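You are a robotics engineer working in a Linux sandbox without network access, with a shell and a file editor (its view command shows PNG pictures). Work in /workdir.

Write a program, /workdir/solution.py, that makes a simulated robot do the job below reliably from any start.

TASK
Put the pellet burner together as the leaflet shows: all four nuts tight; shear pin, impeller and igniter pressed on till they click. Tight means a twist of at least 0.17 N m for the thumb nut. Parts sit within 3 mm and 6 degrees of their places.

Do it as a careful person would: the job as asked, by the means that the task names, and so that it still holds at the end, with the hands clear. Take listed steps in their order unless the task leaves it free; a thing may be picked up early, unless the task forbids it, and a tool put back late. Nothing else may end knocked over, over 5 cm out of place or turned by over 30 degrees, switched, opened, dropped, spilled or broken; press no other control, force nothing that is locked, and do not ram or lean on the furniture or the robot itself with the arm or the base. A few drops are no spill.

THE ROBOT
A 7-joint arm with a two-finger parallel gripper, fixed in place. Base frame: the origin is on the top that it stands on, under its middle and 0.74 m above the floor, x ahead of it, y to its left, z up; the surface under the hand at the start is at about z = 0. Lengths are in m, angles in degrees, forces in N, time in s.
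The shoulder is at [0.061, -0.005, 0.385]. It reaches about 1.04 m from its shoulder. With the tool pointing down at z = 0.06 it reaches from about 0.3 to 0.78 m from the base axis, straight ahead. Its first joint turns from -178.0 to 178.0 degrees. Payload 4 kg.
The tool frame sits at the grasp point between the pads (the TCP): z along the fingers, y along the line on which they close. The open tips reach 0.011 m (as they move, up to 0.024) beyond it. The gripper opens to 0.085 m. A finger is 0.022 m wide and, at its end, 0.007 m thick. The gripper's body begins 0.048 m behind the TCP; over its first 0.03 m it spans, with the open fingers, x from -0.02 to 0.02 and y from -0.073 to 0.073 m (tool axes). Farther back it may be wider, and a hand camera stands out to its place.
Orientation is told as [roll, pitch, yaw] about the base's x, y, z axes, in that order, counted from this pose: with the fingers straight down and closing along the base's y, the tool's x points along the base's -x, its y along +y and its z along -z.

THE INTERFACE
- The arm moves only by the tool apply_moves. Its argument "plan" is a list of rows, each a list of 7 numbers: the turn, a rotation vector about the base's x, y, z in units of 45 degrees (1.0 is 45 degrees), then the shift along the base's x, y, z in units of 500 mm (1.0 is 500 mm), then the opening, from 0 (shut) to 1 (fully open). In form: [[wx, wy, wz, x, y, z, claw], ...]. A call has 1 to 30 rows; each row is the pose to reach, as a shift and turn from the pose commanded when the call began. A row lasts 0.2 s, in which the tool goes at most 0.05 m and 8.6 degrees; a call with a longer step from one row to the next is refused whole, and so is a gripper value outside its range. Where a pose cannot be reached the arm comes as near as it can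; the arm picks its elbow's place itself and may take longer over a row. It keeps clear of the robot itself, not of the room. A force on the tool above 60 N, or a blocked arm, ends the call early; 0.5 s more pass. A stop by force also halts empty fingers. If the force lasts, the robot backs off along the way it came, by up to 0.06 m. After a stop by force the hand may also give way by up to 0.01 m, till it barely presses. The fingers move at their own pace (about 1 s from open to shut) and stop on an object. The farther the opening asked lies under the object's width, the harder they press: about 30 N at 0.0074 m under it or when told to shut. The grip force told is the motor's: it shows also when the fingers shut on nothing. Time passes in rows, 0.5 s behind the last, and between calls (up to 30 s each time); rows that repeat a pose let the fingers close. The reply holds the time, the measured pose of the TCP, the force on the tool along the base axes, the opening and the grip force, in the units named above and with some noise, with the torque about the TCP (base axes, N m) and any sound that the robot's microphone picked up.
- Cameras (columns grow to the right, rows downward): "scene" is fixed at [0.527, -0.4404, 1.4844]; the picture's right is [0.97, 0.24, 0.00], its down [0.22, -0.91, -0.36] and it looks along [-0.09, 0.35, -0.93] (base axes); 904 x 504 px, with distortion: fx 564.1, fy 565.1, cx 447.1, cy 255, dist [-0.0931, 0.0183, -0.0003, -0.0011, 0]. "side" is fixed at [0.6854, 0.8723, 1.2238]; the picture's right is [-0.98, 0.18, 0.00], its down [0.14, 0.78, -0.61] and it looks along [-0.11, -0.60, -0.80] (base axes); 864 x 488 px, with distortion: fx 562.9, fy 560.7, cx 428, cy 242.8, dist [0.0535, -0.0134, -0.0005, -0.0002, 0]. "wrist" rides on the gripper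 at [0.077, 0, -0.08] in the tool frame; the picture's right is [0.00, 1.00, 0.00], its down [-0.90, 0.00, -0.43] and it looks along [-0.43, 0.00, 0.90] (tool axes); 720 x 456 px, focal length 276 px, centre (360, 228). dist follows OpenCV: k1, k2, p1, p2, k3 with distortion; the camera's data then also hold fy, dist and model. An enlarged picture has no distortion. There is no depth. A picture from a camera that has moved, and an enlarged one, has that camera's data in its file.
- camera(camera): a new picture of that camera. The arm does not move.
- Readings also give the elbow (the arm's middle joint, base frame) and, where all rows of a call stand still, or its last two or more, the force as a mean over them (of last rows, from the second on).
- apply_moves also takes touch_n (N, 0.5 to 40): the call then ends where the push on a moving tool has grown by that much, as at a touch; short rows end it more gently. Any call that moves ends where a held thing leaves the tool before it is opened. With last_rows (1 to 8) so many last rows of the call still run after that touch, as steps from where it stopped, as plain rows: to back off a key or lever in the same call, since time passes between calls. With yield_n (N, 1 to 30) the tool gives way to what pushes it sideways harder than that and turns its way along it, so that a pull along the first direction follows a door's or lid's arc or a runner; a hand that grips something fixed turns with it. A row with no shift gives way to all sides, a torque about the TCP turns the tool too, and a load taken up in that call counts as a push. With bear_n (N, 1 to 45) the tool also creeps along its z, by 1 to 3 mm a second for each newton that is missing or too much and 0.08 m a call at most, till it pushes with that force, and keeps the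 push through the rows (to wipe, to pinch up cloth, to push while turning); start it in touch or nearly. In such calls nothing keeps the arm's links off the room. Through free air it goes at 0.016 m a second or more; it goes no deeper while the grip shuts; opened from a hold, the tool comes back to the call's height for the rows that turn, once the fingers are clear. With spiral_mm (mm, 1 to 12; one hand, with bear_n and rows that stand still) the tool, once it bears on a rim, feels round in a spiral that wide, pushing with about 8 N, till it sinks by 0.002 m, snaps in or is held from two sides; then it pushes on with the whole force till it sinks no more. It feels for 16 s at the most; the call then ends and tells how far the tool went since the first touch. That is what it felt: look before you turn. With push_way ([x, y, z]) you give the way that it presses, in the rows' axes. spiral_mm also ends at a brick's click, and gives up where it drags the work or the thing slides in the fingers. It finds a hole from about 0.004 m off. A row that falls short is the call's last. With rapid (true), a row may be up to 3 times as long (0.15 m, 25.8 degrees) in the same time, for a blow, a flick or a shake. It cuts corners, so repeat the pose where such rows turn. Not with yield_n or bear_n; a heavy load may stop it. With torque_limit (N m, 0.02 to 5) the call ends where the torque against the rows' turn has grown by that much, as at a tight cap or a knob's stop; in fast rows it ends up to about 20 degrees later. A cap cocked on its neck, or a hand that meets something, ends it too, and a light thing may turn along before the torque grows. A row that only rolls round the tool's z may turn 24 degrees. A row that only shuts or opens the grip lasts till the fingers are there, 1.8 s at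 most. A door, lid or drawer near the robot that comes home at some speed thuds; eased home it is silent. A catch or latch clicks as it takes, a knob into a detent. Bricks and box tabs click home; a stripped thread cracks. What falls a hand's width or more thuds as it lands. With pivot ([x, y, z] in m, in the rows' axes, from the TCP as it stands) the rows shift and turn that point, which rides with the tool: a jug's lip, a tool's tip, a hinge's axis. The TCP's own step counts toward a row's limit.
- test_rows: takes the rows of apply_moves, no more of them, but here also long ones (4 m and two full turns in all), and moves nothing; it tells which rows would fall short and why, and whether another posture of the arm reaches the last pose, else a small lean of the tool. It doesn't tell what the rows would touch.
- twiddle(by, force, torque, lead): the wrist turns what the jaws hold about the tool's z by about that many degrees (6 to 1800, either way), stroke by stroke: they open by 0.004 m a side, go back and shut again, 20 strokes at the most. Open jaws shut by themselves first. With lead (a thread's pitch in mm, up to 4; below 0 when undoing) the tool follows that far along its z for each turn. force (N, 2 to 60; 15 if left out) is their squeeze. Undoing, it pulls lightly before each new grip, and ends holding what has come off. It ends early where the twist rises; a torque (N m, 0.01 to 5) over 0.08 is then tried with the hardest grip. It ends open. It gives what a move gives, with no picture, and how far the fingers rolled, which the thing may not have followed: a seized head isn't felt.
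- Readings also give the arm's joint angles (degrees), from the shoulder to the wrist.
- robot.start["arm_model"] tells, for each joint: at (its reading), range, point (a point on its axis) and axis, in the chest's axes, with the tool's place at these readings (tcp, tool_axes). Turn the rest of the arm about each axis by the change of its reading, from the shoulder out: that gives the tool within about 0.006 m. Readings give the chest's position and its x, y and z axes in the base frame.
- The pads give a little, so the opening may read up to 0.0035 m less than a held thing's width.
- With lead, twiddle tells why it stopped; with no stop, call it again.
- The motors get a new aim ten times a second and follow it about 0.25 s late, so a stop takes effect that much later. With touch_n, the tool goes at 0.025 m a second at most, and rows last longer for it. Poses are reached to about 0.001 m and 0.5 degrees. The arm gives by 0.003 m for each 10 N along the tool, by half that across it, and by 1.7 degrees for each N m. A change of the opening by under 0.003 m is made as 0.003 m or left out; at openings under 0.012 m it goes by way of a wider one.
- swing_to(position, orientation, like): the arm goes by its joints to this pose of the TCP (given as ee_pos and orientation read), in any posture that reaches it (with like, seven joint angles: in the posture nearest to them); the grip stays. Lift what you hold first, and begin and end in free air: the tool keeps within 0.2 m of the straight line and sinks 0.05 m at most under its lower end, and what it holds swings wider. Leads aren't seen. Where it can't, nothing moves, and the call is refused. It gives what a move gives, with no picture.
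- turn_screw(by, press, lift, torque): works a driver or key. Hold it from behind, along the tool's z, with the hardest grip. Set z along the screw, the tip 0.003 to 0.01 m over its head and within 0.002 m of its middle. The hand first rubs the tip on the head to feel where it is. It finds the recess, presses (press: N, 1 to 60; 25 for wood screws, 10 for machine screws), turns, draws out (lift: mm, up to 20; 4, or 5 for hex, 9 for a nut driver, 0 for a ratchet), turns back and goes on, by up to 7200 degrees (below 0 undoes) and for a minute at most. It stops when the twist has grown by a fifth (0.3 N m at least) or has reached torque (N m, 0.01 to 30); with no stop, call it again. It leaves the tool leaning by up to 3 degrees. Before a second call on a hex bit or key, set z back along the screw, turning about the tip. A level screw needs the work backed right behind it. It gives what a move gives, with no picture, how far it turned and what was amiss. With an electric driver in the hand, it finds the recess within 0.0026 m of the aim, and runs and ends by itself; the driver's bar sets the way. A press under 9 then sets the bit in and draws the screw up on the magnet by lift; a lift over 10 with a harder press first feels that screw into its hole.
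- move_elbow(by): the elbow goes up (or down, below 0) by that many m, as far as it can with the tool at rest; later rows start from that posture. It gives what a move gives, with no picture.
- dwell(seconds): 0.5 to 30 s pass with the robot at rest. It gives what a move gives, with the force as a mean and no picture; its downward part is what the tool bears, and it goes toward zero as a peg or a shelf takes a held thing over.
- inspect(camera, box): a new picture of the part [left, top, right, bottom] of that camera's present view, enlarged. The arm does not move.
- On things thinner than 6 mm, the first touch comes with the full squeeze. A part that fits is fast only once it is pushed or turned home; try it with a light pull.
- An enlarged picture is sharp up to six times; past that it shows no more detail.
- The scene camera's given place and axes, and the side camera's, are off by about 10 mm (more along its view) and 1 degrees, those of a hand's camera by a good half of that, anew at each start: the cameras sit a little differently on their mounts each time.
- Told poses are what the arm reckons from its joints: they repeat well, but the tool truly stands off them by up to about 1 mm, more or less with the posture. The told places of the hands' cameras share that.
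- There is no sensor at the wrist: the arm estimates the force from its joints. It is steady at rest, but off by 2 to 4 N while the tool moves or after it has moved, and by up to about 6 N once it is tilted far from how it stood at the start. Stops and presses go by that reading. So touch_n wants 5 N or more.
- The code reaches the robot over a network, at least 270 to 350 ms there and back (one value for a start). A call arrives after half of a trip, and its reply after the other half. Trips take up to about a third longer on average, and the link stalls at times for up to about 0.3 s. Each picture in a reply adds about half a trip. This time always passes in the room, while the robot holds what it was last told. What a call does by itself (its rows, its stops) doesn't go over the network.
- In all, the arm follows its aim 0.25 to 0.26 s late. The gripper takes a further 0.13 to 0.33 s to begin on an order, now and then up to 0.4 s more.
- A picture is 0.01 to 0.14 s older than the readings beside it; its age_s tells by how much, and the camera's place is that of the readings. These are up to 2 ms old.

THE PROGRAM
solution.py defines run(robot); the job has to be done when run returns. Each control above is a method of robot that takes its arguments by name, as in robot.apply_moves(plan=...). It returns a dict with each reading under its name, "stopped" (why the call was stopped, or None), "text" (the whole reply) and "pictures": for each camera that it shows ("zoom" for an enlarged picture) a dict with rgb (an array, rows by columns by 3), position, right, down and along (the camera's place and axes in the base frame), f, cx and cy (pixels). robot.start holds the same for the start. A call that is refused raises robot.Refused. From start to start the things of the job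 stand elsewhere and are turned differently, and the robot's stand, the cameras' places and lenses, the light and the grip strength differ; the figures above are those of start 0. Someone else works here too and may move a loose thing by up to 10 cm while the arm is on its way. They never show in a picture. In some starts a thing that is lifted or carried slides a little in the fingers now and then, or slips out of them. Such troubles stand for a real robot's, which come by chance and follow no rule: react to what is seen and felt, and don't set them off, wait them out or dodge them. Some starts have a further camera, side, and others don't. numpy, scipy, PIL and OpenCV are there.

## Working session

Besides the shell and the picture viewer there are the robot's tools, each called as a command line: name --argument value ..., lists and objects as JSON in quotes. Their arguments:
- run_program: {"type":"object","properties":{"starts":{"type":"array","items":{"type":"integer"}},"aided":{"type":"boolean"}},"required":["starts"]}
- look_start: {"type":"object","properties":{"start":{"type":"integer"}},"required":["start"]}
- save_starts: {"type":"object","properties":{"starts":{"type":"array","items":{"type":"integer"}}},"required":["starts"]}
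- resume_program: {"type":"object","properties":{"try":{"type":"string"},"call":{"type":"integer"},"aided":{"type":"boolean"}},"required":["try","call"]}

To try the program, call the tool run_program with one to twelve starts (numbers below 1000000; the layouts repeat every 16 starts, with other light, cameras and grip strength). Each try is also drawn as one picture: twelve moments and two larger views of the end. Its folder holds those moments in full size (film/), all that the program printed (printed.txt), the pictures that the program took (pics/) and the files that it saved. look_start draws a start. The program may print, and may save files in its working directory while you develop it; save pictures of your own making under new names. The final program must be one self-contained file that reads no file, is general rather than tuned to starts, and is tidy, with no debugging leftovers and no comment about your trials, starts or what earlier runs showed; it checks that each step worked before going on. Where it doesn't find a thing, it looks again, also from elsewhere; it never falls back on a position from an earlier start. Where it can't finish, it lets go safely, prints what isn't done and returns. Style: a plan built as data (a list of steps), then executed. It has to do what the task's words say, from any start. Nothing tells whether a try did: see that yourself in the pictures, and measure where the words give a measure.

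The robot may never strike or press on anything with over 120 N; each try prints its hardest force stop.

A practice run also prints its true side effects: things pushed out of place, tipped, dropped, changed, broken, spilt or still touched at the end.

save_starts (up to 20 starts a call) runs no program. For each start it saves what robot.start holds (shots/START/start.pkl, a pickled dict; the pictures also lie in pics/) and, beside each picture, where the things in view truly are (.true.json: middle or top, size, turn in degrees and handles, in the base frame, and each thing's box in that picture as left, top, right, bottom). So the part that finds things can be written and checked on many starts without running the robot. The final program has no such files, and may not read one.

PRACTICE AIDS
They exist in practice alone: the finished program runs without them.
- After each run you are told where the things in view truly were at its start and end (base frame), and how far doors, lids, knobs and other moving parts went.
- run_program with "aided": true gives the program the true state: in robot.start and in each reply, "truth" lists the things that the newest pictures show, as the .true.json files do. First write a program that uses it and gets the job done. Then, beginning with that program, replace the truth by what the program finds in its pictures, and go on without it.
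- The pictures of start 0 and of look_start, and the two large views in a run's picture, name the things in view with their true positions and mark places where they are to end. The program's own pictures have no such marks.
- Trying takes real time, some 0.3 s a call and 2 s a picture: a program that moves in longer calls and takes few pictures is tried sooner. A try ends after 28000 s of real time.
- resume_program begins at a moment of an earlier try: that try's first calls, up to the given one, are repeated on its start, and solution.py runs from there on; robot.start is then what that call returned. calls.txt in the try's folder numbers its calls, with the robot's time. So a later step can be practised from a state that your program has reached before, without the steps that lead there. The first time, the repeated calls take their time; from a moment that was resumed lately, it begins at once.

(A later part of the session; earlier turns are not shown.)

```bash
cd /workdir; for k in 0 1 4 7 11 12 13 14; do echo "=== $k"; grep -E "NUT height|CURVE|released by|TWIDDLE|check sits nut" runs/018_start$k/log.txt | cut -d']' -f2- | cut -c1-260; done
```

```text
=== 0
 check sits nut 1.21 (112.5 44.6 8.3 | [-0.  -0.2] -171.0) d[-0.3   0.08  5.33] r[ 0.07 -0.12 -0.  ] vs-truth [-0.29  1.17  0.76] yaw 0 tilt 0 
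 NUT height 5.33 plain True stroke 150
 CURVE from 1801 deg step 6 M0 0.06: 0.03* 0.02* 0.13* -0.05* 0.08* 0.11* 0.02* 0.08* 0.09* 0.00* 0.07* 0.12* 0.11* 0.07* 0.03* 0.14* -0.04* 0.00* 0.01* 0.04* 0.10* 0.01* 0.12* 0.10* 0.12* 0.07*
    released by 0.02
 CURVE from 1950 deg step 6 M0 0.13: 0.09+ 0.06+ 0.09+ 0.13 0.15 0.23 0.13 0.06 0.05 -0.04 0.08 0.17 0.12 0.20 0.12 0.06 0.01 0.20 0.08 0.03 0.16 0.15 0.10 0.08 0.10 0.05
    released by -0.07
 CURVE from 2100 deg step 6 M0 0.15: 0.22 0.11 0.18 0.18 0.19 0.21 0.17 0.28 0.19 0.23 0.16 0.16 0.26 0.24 0.25 0.14 0.05 0.11 0.06 0.06 0.00 -0.06 0.00 0.15 0.05
    released by -0.02
 CURVE from 2250 deg step 6 M0 0.24: 0.24 0.20+ 0.32+ 0.33+ 0.31+ 0.27+ 0.33+ 0.29+ 0.34+ 0.30+ 0.21+ 0.26+ 0.25+ 0.26+ 0.23+ 0.24+ 0.18+ 0.18+ 0.12+ 0.01 0.07+ 0.06 0.04 0.01 0.08 0.10
    released by -0.03
 CURVE from 2400 deg step 6 M0 0.20: 0.20 0.26 0.17 0.24 0.27 0.29 0.22 0.22+ 0.34+ 0.27+ 0.32+ 0.28+ 0.25+ 0.17+ 0.16+ 0.16+ 0.04+ 0.10+ 0.00+ 0.06 0.00 0.06 0.11 -0.01 -0.04 -0.04
    released by 0.02
 CURVE from 2550 deg step 6 M0 0.20: 0.12 0.26 0.27 0.27 0.26 0.29 0.23 0.27 0.21 0.20+ 0.25 0.30 0.26 0.22+ 0.26+ 0.12+ 0.15+ 0.11+ 0.10+ 0.08+ 0.00 0.04 0.11 0.04 0.10 0.05
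    released by 0.12
 CURVE from 2701 deg step 6 M0 0.16: 0.24 0.13 0.23 0.17 0.35 0.17 0.21 0.28 0.23 0.35 0.32 0.36+ 0.38+ 0.26 0.21 0.23+ 0.25+ 0.27+ 0.06+ 0.10+ 0.11 0.19 0.04 0.09 0.03 0.05
    released by 0.04
 check sits nut 1.19 (111.5 45.4 3.4 | [-0.1 -0. ] -172.7) d[0.93 0.16 0.45] r[-0.06 -0.08 -0.  ] vs-truth [ 0.95  1.27 -0.12] yaw 0 tilt 0 
 check sits nut 1.07 (112.4 -79.7 8.3 | [-0.1 -0. ] -173.8) d[ 0.04 -0.21  5.33] r[-0.07 -0.08 -0.  ] vs-truth [0.05 0.66 1.01] yaw 0 tilt 0 
 NUT height 5.33 plain False stroke 150
 TWIDDLE None 80.0 2 [ 18.1  37.4  13.2 142.4  -4.5   4.2  -9.2] 0.09971500058638251
 TWIDDLE None 80.0 2 [ 17.6  37.5  12.8 142.8  -3.6   3.5 -10.1] 0.09931500058638251
 TWIDDLE None 80.0 2 [ 17.3  37.5  12.5 142.4  -2.4   4.3 -11.2] 0.09931500058638251
 TWIDDLE None 80.0 2 [ 16.3  37.4  11.8 142.7  -1.7   3.7 -11.7] 0.09901500058638252
 TWIDDLE None 80.0 2 [ 16.7  37.3  12.  142.8  -0.5   3.6 -12.6] 0.09951500058638252
 TWIDDLE the twist at the wrist rose to the torque asked for 22.0 2 [ 12.7  37.2   7.4 141.7  23.2   5.9  14.9] 0.09911500058638252
 CURVE from 1801 deg step 2 M0 0.33: 0.31* 0.32* 0.42* 0.40* 0.40* 0.28* 0.27* 0.29* 0.20+ 0.13+ -0.03+ 0.02+ -0.12+ 0.10 0.33 0.46 0.44 0.53+ 0.41+ 0.38+ 0.46+ 0.38+ 0.31+ 0.41* 0.43* 0.30* 0.29* 0.32* 0.20* -0.07*
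    released by -0.03
 check sits nut 0.99 (112.3 -79.9 3.1 | [ 0.2 -0.2] -172.4) d[-0.   -0.06  0.12] r[ 0.19  0.04 -0.  ] vs-truth [0.03 0.76 0.8 ] yaw -0 tilt 0 
=== 1
 check sits nut 1.19 (112.2 44.9 8.2 | [0.1 0.1] 141.8) d[-0.03  0.06  5.2 ] r[-0.01  0.06  0.  ] vs-truth [ 1.52 -0.14  0.93] yaw -0 tilt 0 
 NUT height 5.20 plain True stroke 150
 CURVE from 1802 deg step 6 M0 0.10: 0.03* -0.05* -0.03* 0.08* 0.05* 0.17* 0.15* 0.15* 0.02* -0.03* -0.02* -0.01* -0.03* 0.08* 0.08* 0.02* 0.04* 0.08* 0.08* 0.12* 0.13* 0.06* -0.04* -0.05* -0.06*
    released by -0.03
 CURVE from 1951 deg step 6 M0 0.02: -0.03 -0.03 0.01 0.13 0.04 0.04 0.06 -0.02 0.07 -0.02 0.00 -0.11 -0.06 -0.05 0.02 0.00 0.20 0.11 0.08 -0.05 0.01 0.02 -0.02 0.00 0.00 -0.02
    released by 0.04
 CURVE from 2101 deg step 6 M0 -0.01: -0.02* -0.06* -0.01* -0.01* 0.08* -0.02* -0.09* 0.00* 0.03* -0.02+ 0.06 0.16 0.16 0.07 0.17 0.15 0.33 0.22 0.46 0.61+ 0.50+ 0.43* 0.25* 0.25* -0.09*
    released by -0.06
 CURVE from 2252 deg step 6 M0 -0.01: 0.20* 0.19* 0.19* -0.05+ 0.43 0.58+ 0.44* 0.44* 0.26* 0.19* 0.05* -0.06+ 0.23 0.62+ 0.36* 0.40* 0.30* 0.18* 0.00* -0.05+ -0.06 0.40+ 0.37* 0.32* 0.22* 0.16*
    released by 0.16
 CURVE from 2402 deg step 6 M0 0.03: 0.20* 0.19* 0.16* 0.05* -0.11+ 0.34 0.42+ 0.27* 0.34* 0.24* 0.24* 0.02+ 0.03 0.54+ 0.55+ 0.33* 0.26* 0.17* 0.13* -0.04+ 0.04 0.66+ 0.39* 0.23* 0.23*
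    released by 0.19
 CURVE from 2552 deg step 6 M0 0.12: 0.42* 0.33* 0.19* 0.07* -0.10* -0.15+ 0.40 0.47+ 0.38* 0.31* 0.26* 0.15* 0.13* -0.06+ 0.31 0.53+ 0.28* 0.05* 0.13* 0.06* -0.06+ -0.09+ 0.37+ 0.50+ 0.36* 0.29*
    released by 0.27
 CURVE from 2703 deg step 6 M0 0.06: 0.48* 0.41* 0.25* 0.10* 0.19* -0.02+ 0.25 0.49+ 0.46* 0.46* 0.22* 0.13* 0.02* -0.13+ 0.33 0.49+ 0.24* 0.02* 0.02* -0.08* -0.16+ -0.03 0.44+ 0.34* 0.30*
    released by 0.38
 check sits nut 1.19 (111.7 44.5 2.9 | [ 0.1 -0.1] 139.3) d[-0.45  0.58 -0.1 ] r[ 0.15 -0.04 -0.  ] vs-truth [1.09 0.35 0.63] yaw 0 tilt 0 
 check sits nut 0.97 (112.0 -79.5 8.5 | [-0. -0.] 112.0) d[0.35 0.34 5.41] r[ 0.   -0.06  0.  ] vs-truth [ 1.42 -0.39  0.9 ] yaw 0 tilt 0 
 NUT height 5.41 plain False stroke 150
 TWIDDLE None 80.0 2 [-38.3  36.7   8.8 141.6  -8.7   3.4  -1. ] 0.10023180098521
 TWIDDLE None 80.0 2 [-40.4  36.8   7.1 142.5  -8.3   2.3  -1. ] 0.09873180098521
 TWIDDLE None 80.0 2 [-39.9  36.8   7.4 142.4  -7.7   2.6  -1.5] 0.09903180098521
 TWIDDLE None 80.0 2 [-41.1  36.6   6.6 142.3  -7.1   2.8  -1.8] 0.09953180098521
 TWIDDLE None 80.0 2 [-41.1  36.8   6.5 142.8  -6.7   1.8  -2.3] 0.09873180098521
 TWIDDLE the twist at the wrist rose to the torque asked for 21.0 2 [-44.1  36.7   3.5 141.9  17.4   3.4  21.1] 0.09883180098521
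 CURVE from 1801 deg step 2 M0 0.12: 0.25* 0.18* 0.10* 0.06* 0.07* 0.11* -0.05+ -0.08+ 0.18 0.32 0.57 0.46 0.38 0.46 0.44+ 0.35+ 0.66+ 0.41+ 0.48+ 0.52+ 0.26+ 0.41* 0.49* 0.41* 0.42* 0.30* 0.31* 0.22* 0.37* 0.22*
    released by 0.32
 check sits nut 0.98 (112.2 -79.8 3.5 | [-0.1  0.3] 109.5) d[0.06 0.08 0.42] r[-0.17  0.18 -0.  ] vs-truth [ 1.18 -0.62  0.92] yaw -0 tilt 0 
=== 4
 check sits nut 1.17 (112.3 44.7 8.6 | [-0.   0.2] 140.6) d[-0.21  0.05  5.71] r[-0.2   0.12  0.  ] vs-truth [-1.44  0.65  0.84] yaw -0 tilt 0 
 NUT height 5.71 plain True stroke 150
 CURVE from 1799 deg step 6 M0 -0.14: 0.02* -0.06* 0.08* -0.05* 0.06* 0.08* -0.05* 0.00* -0.02* 0.00* -0.07* -0.01* 0.08* -0.19* -0.20* 0.00* 0.02* 0.03* -0.02* -0.06* -0.03* 0.08* -0.18* -0.02* -0.07* 0.05*
    released by 0.03
 CURVE from 1949 deg step 6 M0 -0.07: -0.14* -0.20* -0.07* -0.10* -0.05* 0.14* -0.02* -0.07* 0.08* -0.04* 0.03* -0.03* 0.01* 0.09* 0.01* -0.05* 0.12* -0.07* 0.04* -0.03* 0.00* 0.00* -0.06* 0.03* 0.03* -0.02*
    released by 0.05
 CURVE from 2099 deg step 6 M0 -0.13: -0.07 0.00 -0.05 -0.04 0.05 0.01 -0.07 0.08 -0.05 0.04 -0.13 -0.12 0.23 0.03 0.15 0.08 0.02 0.08 0.34 0.20 0.47 0.33+ 0.13+ 0.05* 0.14*
    released by 0.13
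 CURVE from 2249 deg step 6 M0 -0.12: 0.24* 0.05* 0.08* -0.03* -0.12+ -0.10 0.24+ 0.33+ 0.14* 0.37* 0.07* 0.05* -0.16+ -0.18 0.32+ 0.25+ 0.28* -0.05* 0.09* 0.01* 0.04+ -0.02 0.30+ 0.28+ 0.10* 0.03*
    released by 0.14
 CURVE from 2399 deg step 6 M0 0.22: 0.27+ 0.17* 0.05* 0.17* 0.00+ 0.02+ 0.22 0.23+ 0.09+ 0.25* 0.06* -0.01* 0.02+ -0.07+ 0.27 0.34+ 0.28+ 0.19* 0.06* 0.02* -0.16+ -0.12+ 0.10 0.25+ 0.20+ 0.14*
    released by 0.17
 CURVE from 2549 deg step 6 M0 -0.01: 0.18+ 0.20* 0.17* 0.10+ 0.10+ 0.18 -0.18 0.05 0.08+ 0.42+ 0.47* 0.19+ 0.12+ 0.28 0.44 -0.03 0.15 0.03 0.06 0.01 -0.05 0.03 -0.04 -0.07 -0.10 0.03
    released by -0.17
 CURVE from 2698 deg step 6 M0 -0.13: 0.21+ 0.40+ 0.23* -0.05* 0.07* -0.01+ 0.13+ 0.38+ 0.18+ 0.20* 0.18* 0.03* 0.07+ -0.03+ 0.02 0.27+ 0.15+ 0.28* 0.14* 0.03* -0.09+ -0.13+ 0.29 0.23+ 0.02+
    released by 0.10
 check sits nut 0.99 (112.9 45.9 3.7 | [0. 0.] 143.7) d[ 1.03 -0.57  0.74] r[-0.06  0.08  0.  ] vs-truth [-0.21  0.    0.86] yaw -0 tilt 0 
 check sits nut 1.17 (112.4 -79.8 8.3 | [0.  0.1] 108.0) d[ 0.13 -0.1   5.41] r[-0.05  0.11 -0.  ] vs-truth [-0.86  0.9   0.86] yaw -0 tilt 0 
 NUT height 5.41 plain False stroke 150
 TWIDDLE None 80.0 2 [-26.5  38.4  17.  139.3  -5.7   7.7  -8.6] 0.0997578365593199
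 TWIDDLE None 80.0 2 [-32.   37.4  12.9 141.3  -6.1   5.3  -7. ] 0.09985783655931989
 TWIDDLE None 80.0 2 [-32.3  37.7  12.6 141.4  -5.7   4.8  -7.4] 0.0978578365593199
 TWIDDLE None 80.0 2 [-32.   37.4  12.7 141.4  -5.1   5.1  -8. ] 0.09935783655931989
 TWIDDLE None 80.0 2 [-32.   37.5  12.7 141.2  -4.7   5.3  -8.6] 0.0992578365593199
 TWIDDLE None 80.0 2 [-31.5  37.6  13.  141.4  -4.3   4.9  -9.2] 0.0992578365593199
 TWIDDLE None 80.0 2 [-32.   37.5  12.6 141.3  -3.6   5.   -9.6] 0.09895783655931989
 TWIDDLE None 80.0 2 [-31.6  37.5  12.9 141.4  -3.4   5.  -10.1] 0.09945783655931989
 TWIDDLE None 80.0 2 [-31.9  37.4  12.6 141.3  -2.8   5.2 -10.3] 0.09955783655931989
 TWIDDLE None 80.0 2 [-32.3  37.5  12.3 141.4  -2.9   4.9 -10.7] 0.0991578365593199
 TWIDDLE None 80.0 2 [-31.6  37.6  13.  141.5  -5.3   4.6  -8.1] 0.0987578365593199
 TWIDDLE None 80.0 2 [-31.8  37.5  12.9 141.2  -4.7   5.5  -8.6] 0.09935783655931989
 CURVE from 1801 deg step 2 M0 -0.19: -0.02* 0.00* 0.06* -0.10* 0.07* -0.03* 0.11* 0.02* 0.02* 0.07* 0.00* 0.02* -0.03* -0.07* 0.07* 0.17* 0.00* 0.06* 0.16* 0.12* 0.04* 0.08* 0.07* 0.15* 0.02+ 0.11+ -0.04+ -0.07+ -0.13+ -0.04+
    released by -0.06
 check sits nut 0.98 (112.5 -80.0 3.6 | [-0.1  0. ] 111.3) d[-0.12 -0.24  0.66] r[-0.11  0.04  0.  ] vs-truth [-1.13  0.78  1.11] yaw 0 tilt 0 
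=== 7
 check sits nut 1.20 (112.3 44.6 7.8 | [-0.1  0.1] 100.4) d[-0.33 -0.03  4.85] r[-0.12  0.1   0.  ] vs-truth [ 0.63 -0.16  0.35] yaw 0 tilt 0 
 NUT height 4.85 plain True stroke 150
 CURVE from 1802 deg step 6 M0 -0.01: -0.13* -0.05* 0.05* 0.02* -0.05* 0.01* 0.05* -0.04* -0.14* -0.04* -0.12* -0.04+ -0.06+ -0.10+ 0.02 0.09 0.07 0.04 0.05 -0.04 0.01 -0.08 -0.13 -0.13 -0.11 0.00
    released by -0.08
 CURVE from 1952 deg step 6 M0 0.13: -0.01* -0.01* -0.08* -0.07* -0.20* 0.04* 0.20* -0.01* -0.12* -0.09+ -0.09+ 0.03+ 0.03 -0.10 -0.07 -0.04 -0.12 0.04 -0.18 -0.08 0.07 -0.07 -0.13 0.00 0.10
    released by 0.02
 CURVE from 2102 deg step 6 M0 -0.03: -0.05* -0.07* -0.17* -0.11* 0.05* -0.04* -0.12* -0.01* 0.06* -0.09* 0.07* 0.05* -0.07* -0.04* 0.10* 0.09+ -0.07+ 0.02 -0.06 0.11 0.25 0.29 0.24 0.45+ 0.32+ 0.20+
    released by 0.24
 CURVE from 2252 deg step 6 M0 -0.12: 0.41 0.23+ 0.29+ 0.20* 0.29* 0.09* 0.06+ -0.05+ 0.21 0.37+ 0.39+ 0.26* 0.22* 0.13* 0.04+ -0.10+ 0.10 0.39+ 0.31+ 0.19* 0.07* 0.14* -0.03+ 0.01+ 0.31 0.43+
    released by 0.37
 CURVE from 2402 deg step 6 M0 -0.03: -0.25+ 0.16 0.26+ 0.17+ 0.20* 0.18* -0.07* 0.10+ 0.00+ 0.43 0.34+ 0.33+ 0.17* 0.16* 0.15* -0.11+ -0.08+ 0.30 0.36+ 0.29* 0.14* 0.12* 0.10* -0.10+ -0.20+ 0.29
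    released by 0.18
 CURVE from 2552 deg step 6 M0 0.15: -0.24+ 0.22 0.40+ 0.29+ 0.20* 0.18* 0.07* 0.29+ -0.08+ 0.18 0.27+ 0.09+ 0.25* 0.04* 0.12* 0.09+ -0.12+ 0.13 0.30+ 0.32+ 0.29* 0.24* 0.01* -0.05+ -0.27+ 0.20
    released by 0.25
 CURVE from 2702 deg step 6 M0 -0.01: 0.11+ 0.00+ 0.45 0.28+ 0.35* 0.17* 0.20* -0.01* -0.15+ 0.02 0.39+ 0.29+ 0.36* 0.03* 0.30* 0.17+ -0.09+ 0.21 0.37+ 0.27+ 0.14* 0.08* 0.08* -0.16* -0.01+ -0.03
    released by 0.11
 check sits nut 1.14 (112.8 45.1 2.4 | [ 0.2 -0. ] 104.3) d[ 0.21 -0.46 -0.63] r[0.2  0.03 0.  ] vs-truth [ 1.16 -0.66 -0.12] yaw 0 tilt 0 
 check sits nut 1.15 (112.1 -79.7 8.0 | [0.1 0.3] 78.6) d[0.18 0.17 5.02] r[ 0.14  0.24 -0.  ] vs-truth [ 0.81 -0.39  0.18] yaw -0 tilt 0 
 NUT height 5.02 plain False stroke 150
 TWIDDLE None 80.0 2 [-40.7  36.7   6.9 142.2  -7.3   2.6  -1.6] 0.0988735049421123
 TWIDDLE None 80.0 2 [-40.6  36.8   6.9 142.6  -7.    2.1  -2.3] 0.09847350494211231
 TWIDDLE None 80.0 2 [-40.5  36.9   7.  142.5  -6.5   2.2  -2.7] 0.0978735049421123
 TWIDDLE None 80.0 2 [-40.8  36.9   6.7 142.6  -6.    2.   -3.2] 0.0981735049421123
 TWIDDLE None 80.0 2 [-39.9  36.7   7.4 142.2  -5.6   2.8  -3.8] 0.0990735049421123
 TWIDDLE None 80.0 2 [-40.7  37.    6.8 142.5  -5.3   2.4  -4.2] 0.0977735049421123
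 TWIDDLE None 80.0 2 [-41.1  36.9   6.5 142.6  -4.9   2.   -4.2] 0.0981735049421123
 TWIDDLE None 80.0 2 [-40.9  36.9   6.7 142.4  -4.7   2.3  -4.6] 0.0978735049421123
 TWIDDLE the twist at the wrist rose to the torque asked for 47.0 2 [-44.7  36.7   2.1 141.8  32.    4.2  32. ] 0.0987735049421123
 CURVE from 1833 deg step 2 M0 0.02: 0.09+ -0.02+ 0.07 0.26 0.23 0.22 0.38 0.42 0.37+ 0.38+ 0.38+ 0.31+ 0.41+ 0.38+ 0.27+ 0.19+ 0.20* 0.36* 0.15* 0.06* 0.20* 0.23* 0.08* -0.02* 0.13* 0.11+ -0.02+ 0.18+ 0.16+ 0.03+
    released by -0.13
 check sits nut 1.12 (112.0 -80.3 3.1 | [-0.1  0.6] 74.9) d[-0.4   0.3   0.15] r[0.03 0.66 0.  ] vs-truth [ 0.31 -0.24  0.31] yaw -0 tilt 0 
=== 11
 check sits nut 1.21 (112.2 44.9 8.1 | [-0.1 -0.1] 70.4) d[-0.08  0.03  5.11] r[ 0.   -0.19  0.  ] vs-truth [0.26 1.22 0.76] yaw 0 tilt 0 
 NUT height 5.11 plain True stroke 150
 CURVE from 1801 deg step 6 M0 -0.11: -0.02 -0.04 -0.01 -0.01 0.01 0.07 0.12 0.05 0.02 0.06 0.10 0.11 0.09 -0.05 0.03 0.04 -0.03 -0.01 -0.04 -0.11 -0.04 0.05 -0.03 -0.03 -0.07 -0.07
    released by -0.02
 CURVE from 1951 deg step 6 M0 -0.05: -0.05* -0.06* -0.08* 0.00* 0.00* -0.04* -0.18 -0.17 -0.09 -0.10 -0.03 -0.11 -0.15 -0.03 -0.09 -0.11 -0.08 0.04 0.03 0.06 0.08 0.06 0.03 0.04 -0.02
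    released by 0.01
 CURVE from 2101 deg step 6 M0 -0.07: -0.03 0.00 0.01 0.02 0.03 0.06 0.07 -0.10 -0.02 0.08 0.06 -0.05 -0.08 -0.04 -0.07 -0.07 -0.01 -0.04 0.04 0.00 -0.02 -0.05 -0.16 -0.03 -0.06
    released by 0.01
 CURVE from 2251 deg step 6 M0 -0.01: 0.11 0.11 0.10 0.14 0.09 0.09 0.10 0.17 0.14 0.10 0.05 0.05 0.11 0.15 0.17 0.35 0.38 0.25* 0.25* 0.03* -0.12* -0.12* -0.28+ 0.04 0.45 0.46
    released by 0.45
 CURVE from 2400 deg step 6 M0 -0.01: -0.10 0.41 0.45 0.53 0.40* 0.32* 0.12* 0.08* -0.14* -0.18 0.25 0.50+ 0.50* 0.38* 0.24* 0.02* -0.10+ -0.07 0.52 0.61+ 0.36* 0.27* 0.15* 0.13* -0.04+
    released by -0.10
 CURVE from 2551 deg step 6 M0 -0.04: 0.00* -0.11* -0.19 0.23 0.43+ 0.45* 0.42* 0.24* 0.13* 0.04+ -0.05 0.62 0.48+ 0.35* 0.20* 0.09* 0.08* -0.09+ 0.00 0.47 0.43* 0.27* 0.24* 0.06* -0.05*
    released by -0.04
 CURVE from 2701 deg step 6 M0 0.16: 0.27* 0.17* -0.06+ 0.00 0.29 0.61+ 0.58* 0.46* 0.26* 0.42 0.47 0.59 0.06 0.11 0.10 0.04 0.00 -0.01 -0.06 -0.05 0.01 -0.04 0.02 -0.05 0.11
    released by 0.04
 check sits nut 1.22 (112.5 45.2 3.2 | [0. 0.] 72.0) d[0.35 0.05 0.24] r[0.04 0.   0.  ] vs-truth [0.74 1.23 0.89] yaw -0 tilt 0 
 check sits nut 0.98 (112.1 -79.5 8.4 | [ 0.2 -0.2] 63.2) d[0.1  0.39 5.4 ] r[ 0.27 -0.14  0.  ] vs-truth [0.83 1.66 1.1 ] yaw 0 tilt 0 
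 NUT height 5.40 plain True stroke 150
 TWIDDLE the jaws are shut, and hold nothing 0.0 0 [ 14.3  62.3  60.2 100.7 -63.   58.1 124.1] 0.0984862061592337
 CURVE from 1801 deg step 2 M0 0.05: 0.07 0.04 0.04 0.03 -0.01 -0.03 -0.05 -0.06 -0.04 -0.07 0.03 0.05 -0.01 0.08 0.02 -0.03 0.00 -0.04 -0.02 -0.06 -0.06 -0.07 -0.10 -0.02 -0.06 -0.13 -0.05 -0.07 -0.03 0.02
    released by 0.00
 check sits nut 1.16 (112.1 -80.2 5.3 | [-0.2 -0. ] 61.9) d[-0.3  -0.08  2.33] r[-0.16 -0.13  0.  ] vs-truth [0.44 1.28 1.03] yaw -0 tilt 0 
=== 12
 check sits nut 1.14 (111.9 44.7 8.9 | [0.1 0.1] 147.9) d[0.12 0.48 5.97] r[ 0.07  0.13 -0.  ] vs-truth [ 0.11 -0.5   0.81] yaw -0 tilt 0 
 NUT height 5.97 plain True stroke 150
 CURVE from 1799 deg step 6 M0 0.09: 0.26 0.20+ 0.31+ 0.34+ 0.25+ 0.28+ 0.28+ 0.20+ 0.36+ 0.29+ 0.33+ 0.24+ 0.21+ 0.21 0.18 0.21 0.19+ 0.11+ 0.11 0.10 0.09 0.02 0.04 0.01 0.02 -0.01
    released by 0.01
 CURVE from 1949 deg step 6 M0 -0.02: -0.01 -0.08 0.00 -0.11 -0.04 -0.04 -0.01 -0.06 0.00 0.06 -0.03 0.05 0.01 0.03 -0.04 -0.12 -0.02 -0.11 0.01 -0.03 0.07 -0.01 0.02 -0.12 -0.08 0.09
    released by 0.18
 CURVE from 2100 deg step 6 M0 -0.09: -0.11* 0.00* 0.05* -0.02* -0.02* -0.04* 0.07* -0.01* 0.11* 0.07* 0.14* -0.12* -0.09+ -0.07 0.00 -0.10 -0.04 0.00 0.06 -0.11 -0.01 0.07 0.06 -0.01 0.10 0.00
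    released by -0.06
 CURVE from 2250 deg step 6 M0 0.02: 0.13 0.18 0.04 0.13 0.10 0.10 0.08 0.21 0.13 0.06 0.22 0.19 0.02 0.18 0.02 0.07 0.12 -0.03 0.11 -0.03 0.05 0.10 -0.08 -0.05 0.02
    released by 0.03
 CURVE from 2400 deg step 6 M0 0.02: -0.02 0.23 0.18 0.28 0.21 0.29 0.24 0.28+ 0.36+ 0.16+ 0.42+ 0.46+ 0.35+ 0.09+ 0.01 0.07 0.14 0.02 0.24 -0.02 0.14 -0.11 0.09 -0.09 0.14 0.04
    released by 0.06
 CURVE from 2550 deg step 6 M0 -0.11: 0.03* -0.24* 0.01* -0.08* 0.03* -0.06* 0.02* -0.13* -0.10* -0.09* 0.02* -0.12* 0.07* -0.06* -0.17* 0.15* -0.17* -0.15* 0.10* -0.02* -0.01* -0.23* -0.03* 0.03* -0.09*
    released by 0.01
 CURVE from 2700 deg step 6 M0 0.07: -0.04 0.00 -0.12 -0.02 -0.09 0.02 -0.10 -0.04 -0.06 0.01 0.08 0.03 -0.23 -0.04 -0.01 -0.14 -0.14 0.05 0.02 -0.05 -0.17 -0.15 -0.13 0.01 -0.02
    released by 0.03
 check sits nut 1.13 (112.3 44.5 5.5 | [0.2 0.2] 143.2) d[-0.24  0.28  2.54] r[0.09 0.16 0.  ] vs-truth [-0.24 -0.7   0.38] yaw -0 tilt 0 
 check sits nut 0.95 (112.6 -79.9 8.6 | [0.1 0. ] -141.7) d[-0.28 -0.21  5.58] r[-0.07  0.05 -0.  ] vs-truth [-0.71 -0.12  0.77] yaw -0 tilt 0 
 NUT height 5.58 plain False stroke 150
 TWIDDLE None 80.0 2 [ 23.7  44.7  25.2 143.3   0.3  11.4 -32.4] 0.0984736783851356
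 TWIDDLE None 80.0 2 [ 24.7  45.1  26.  143.2  -1.2  11.8 -31.7] 0.0985736783851356
 TWIDDLE None 80.0 2 [ 24.   44.7  25.6 143.5  -1.8  11.4 -30.2] 0.0985736783851356
 TWIDDLE None 80.0 2 [ 25.2  45.   26.6 143.6  -3.6  11.2 -29.1] 0.0989736783851356
 TWIDDLE the twist at the wrist rose to the torque asked for 24.0 2 [ 16.4  43.6  17.  142.7  22.9  12.7   0.5] 0.0961736783851356
 CURVE from 1801 deg step 2 M0 -0.06: 0.20* -0.02* -0.10* -0.02* 0.02* -0.03+ -0.19+ -0.26+ -0.22+ -0.34+ -0.13 0.03 0.00 0.05 0.16 0.15 0.20 0.27 0.31 0.22 0.44 0.23 0.49 0.48 0.35+ 0.54+ 0.44+ 0.32+ 0.39+ 0.18+
    released by 0.28
 check sits nut 1.19 (112.7 -80.1 3.3 | [0.2 0.2] -142.2) d[-0.41 -0.19  0.27] r[-0.24  0.21 -0.  ] vs-truth [-0.8  -0.07  0.46] yaw 0 tilt 0 
=== 13
 check sits nut 1.19 (112.3 44.7 8.1 | [ 0. -0.] 51.3) d[-0.08 -0.14  5.1 ] r[ 0.   -0.04  0.  ] vs-truth [ 0.04 -1.18  0.7 ] yaw 0 tilt 0 
 NUT height 5.10 plain True stroke 150
 CURVE from 1802 deg step 6 M0 0.11: 0.20 0.14 0.05 0.34 0.21 0.22 0.20 0.09 0.18 0.25 0.13 0.11 -0.01 0.27 0.13 0.15 0.06 0.13 0.09 0.27 0.15 0.11 0.05 0.14 0.11 0.04
    released by 0.00
 CURVE from 1952 deg step 6 M0 0.11: 0.01* 0.09* 0.18* 0.10* 0.20* -0.06* 0.14* 0.16* 0.11* 0.25* 0.23* 0.15* 0.00* 0.22* 0.10* 0.21* 0.14* 0.11* 0.25* 0.01 0.05 0.25 0.14 0.14 0.22 0.20
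    released by 0.03
 CURVE from 2102 deg step 6 M0 0.05: 0.07* 0.14* 0.17* 0.21* 0.12* 0.24* 0.11* 0.15* 0.16* 0.24* 0.06* 0.28* 0.08* 0.24* 0.32 0.25 0.34 0.15 0.29 0.32 0.58 0.61 0.47+ 0.65+ 0.52* 0.54*
    released by 0.31
 CURVE from 2252 deg step 6 M0 0.05: 0.72+ 0.65+ 0.63* 0.48* 0.37* 0.23* 0.29* 0.18+ 0.68 0.90+ 0.74* 0.50* 0.45* 0.31* 0.16* 0.05+ 0.54 0.52+ 0.49* 0.35* 0.23* 0.15* -0.02+ 0.15 0.37 0.68+
    released by 0.46
 CURVE from 2402 deg step 6 M0 0.10: -0.02 0.61+ 0.63+ 0.59* 0.43* 0.21* 0.23* 0.15+ 0.30 0.68+ 0.76* 0.72* 0.52* 0.30* 0.25* 0.05+ 0.16 0.59+ 0.74+ 0.45* 0.47* 0.33* 0.21* 0.00+ 0.24 0.47+
    released by 0.47
 CURVE from 2552 deg step 6 M0 0.14: 0.07+ 0.25 0.72+ 0.76* 0.47* 0.36* 0.29* 0.17* 0.12+ 0.29 1.01+ 0.54* 0.58* 0.30* 0.46* 0.38* 0.12+ 0.33 0.78+ 0.50* 0.61* 0.32* 0.27* 0.37* -0.05+ 0.32
    released by 0.23
 CURVE from 2702 deg step 6 M0 0.21: 0.12* -0.21+ 0.43 0.61+ 0.62* 0.37* 0.29* 0.24* 0.07+ 0.29 0.74+ 0.82* 0.46* 0.39* 0.23* 0.14* -0.02+ 0.36 0.89+ 0.74* 0.38* 0.48* 0.27* 0.16* 0.23+
    released by 0.02
 check sits nut 1.15 (112.7 45.3 3.1 | [0.  0.4] 46.8) d[ 0.51 -0.01  0.14] r[-0.01  0.34 -0.  ] vs-truth [ 0.7  -1.04  0.73] yaw -0 tilt 0 
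 check sits nut 1.18 (112.3 -79.7 8.5 | [-0.1  0.3] 67.8) d[0.16 0.18 5.53] r[-0.19  0.24 -0.  ] vs-truth [ 0.35 -0.64  0.78] yaw -0 tilt 0 
 NUT height 5.53 plain True stroke 150
 TWIDDLE None 80.0 2 [ 15.3  51.5  50.6 118.3 -62.2  42.8  52.8] 0.09933313820641942
 TWIDDLE None 80.0 2 [  4.8  45.   33.2 118.4 -48.5  30.8  40.8] 0.09833313820641942
 TWIDDLE None 80.0 2 [ -2.6  42.7  22.8 118.  -36.4  26.5  30. ] 0.09913313820641942
 TWIDDLE None 80.0 2 [ -8.1  41.7  14.7 117.9 -25.   23.3  18.7] 0.09833313820641942
 TWIDDLE the twist at the wrist rose to the torque asked for 60.0 3 [-10.7  41.4  11.  117.6 -18.6  22.8  22.8] 0.09893313820641943
 CURVE from 1802 deg step 2 M0 0.17: 0.38* 0.34* 0.28* 0.31* 0.16* 0.18* 0.16* 0.23* 0.15* 0.19+ 0.00+ 0.00+ 0.36 0.51 0.71 0.42+ 0.61+ 0.72+ 0.64+ 0.69+ 0.51+ 0.40* 0.51* 0.60* 0.47* 0.49* 0.11* 0.29* 0.37* 0.30*
    released by 0.07
 check sits nut 1.15 (112.4 -79.7 3.7 | [-0.1  0.2] 70.8) d[0.21 0.07 0.7 ] r[-0.19  0.15  0.  ] vs-truth [ 0.39 -0.74  0.95] yaw -0 tilt 0 
=== 14
 check sits nut 1.22 (112.3 44.6 7.6 | [-0.   0.1] 99.9) d[-0.28  0.05  4.64] r[-0.04  0.11 -0.  ] vs-truth [0.98 0.36 0.54] yaw -0 tilt 0 
 NUT height 4.64 plain True stroke 150
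 CURVE from 1801 deg step 6 M0 -0.13: -0.13 -0.09 -0.12 -0.11 -0.07 -0.07 -0.17 -0.03 0.02 0.08 -0.01 -0.06 -0.10 -0.14 -0.15 -0.12 -0.16 -0.18 -0.01 -0.01 -0.06 -0.03 -0.11 -0.05 -0.08 -0.09
    released by 0.02
 CURVE from 1951 deg step 6 M0 -0.08: -0.03* -0.13* 0.06* 0.05* -0.10* -0.03* 0.01* 0.00* 0.01* 0.00* -0.05* -0.11* 0.00* 0.07* 0.14* 0.04* 0.01* 0.02 0.03 0.09 0.11 -0.06 -0.10 -0.17 -0.12
    released by 0.01
 CURVE from 2101 deg step 6 M0 -0.06: 0.03* -0.09* -0.13* 0.02* 0.04* 0.12* 0.06* 0.07* 0.02* -0.05* 0.00* -0.06* -0.03+ -0.16 -0.15 -0.06 -0.01 -0.03 -0.01 0.09 0.13 0.26 0.41 0.42 0.28+ 0.24*
    released by 0.32
 CURVE from 2251 deg step 6 M0 -0.04: 0.31 0.47+ 0.34* 0.13* 0.11* 0.00* 0.01* -0.08+ 0.20 0.46+ 0.32* 0.33* 0.23* -0.02* 0.09* -0.08+ 0.18 0.36+ 0.24* 0.35* 0.13* 0.18* -0.03* -0.03+ 0.25 0.33+
    released by 0.40
 CURVE from 2400 deg step 6 M0 -0.07: 0.05+ 0.51 0.34+ 0.20* 0.21* 0.00* -0.11* -0.22+ -0.44+ 0.22 0.19+ 0.27* 0.04* 0.04* 0.06* -0.04+ -0.13+ 0.43 0.42+ 0.25* 0.06* 0.18* 0.08* 0.04+ -0.03 0.31+
    released by 0.32
 CURVE from 2550 deg step 6 M0 -0.18: -0.14+ 0.09 0.37+ 0.25* 0.12* 0.06* 0.07* 0.00* -0.03+ 0.26 0.38+ 0.29* 0.12* -0.04* 0.02* -0.14* -0.05+ 0.22 0.18+ 0.19* 0.16* 0.17* -0.04* -0.08* -0.27+ 0.10
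    released by 0.30
 CURVE from 2700 deg step 6 M0 0.08: -0.05* -0.15+ 0.39 0.37+ 0.19* 0.19* 0.06* 0.00* 0.01+ -0.08+ 0.31 0.37+ 0.33* 0.22* 0.28* -0.01* 0.14+ 0.11 0.53+ 0.20+ 0.28* 0.17* 0.16* 0.04* -0.04+ -0.16
    released by -0.09
 check sits nut 1.16 (112.3 44.7 2.8 | [ 0.  -0.1] 103.4) d[-0.25  0.02 -0.17] r[ 0.02 -0.06  0.  ] vs-truth [0.99 0.32 0.73] yaw 0 tilt 0 
 check sits nut 1.19 (112.2 -80.0 8.0 | [-0.   0.2] 39.2) d[-0.05  0.14  5.05] r[ 0.18  0.17 -0.  ] vs-truth [0.86 0.35 0.63] yaw 0 tilt 0 
 NUT height 5.05 plain True stroke 150
 TWIDDLE None 80.0 2 [-27.7  54.2  57.  121.4 -68.3  47.   59.5] 0.09901186009794452
 TWIDDLE None 80.0 2 [-36.3  47.2  42.2 121.4 -58.9  35.2  51.6] 0.09831186009794453
 TWIDDLE None 80.0 2 [-43.9  43.5  30.1 121.  -47.2  27.8  40.2] 0.09851186009794452
 TWIDDLE None 80.0 2 [-50.   41.8  21.8 120.9 -37.7  24.2  32.2] 0.09921186009794453
 TWIDDLE None 80.0 2 [-53.7  41.3  16.1 120.4 -28.5  22.1  22.4] 0.09781186009794453
 TWIDDLE the twist at the wrist rose to the torque asked for 1.0 2 [-66.5  40.5  -1.4 120.2   2.3  19.3  66.9] 0.09911186009794452
 CURVE from 1801 deg step 2 M0 -0.07: 0.19+ 0.37+ 0.29+ 0.33+ 0.25+ 0.22+ 0.15* 0.20* 0.21* -0.05* 0.09* 0.18* 0.05* 0.08* 0.09* 0.16* 0.10* 0.13* 0.09* 0.00* -0.04* -0.04+ -0.14+ -0.20+ 0.06 0.23 0.43 0.43+ 0.50+ 0.45+
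    released by 0.48
 check sits nut 0.95 (112.3 -79.6 3.3 | [-0.2 -0.3] 37.9) d[ 0.32 -0.    0.26] r[-0.36  0.01 -0.  ] vs-truth [1.21 0.32 0.83] yaw -0 tilt 0 
```

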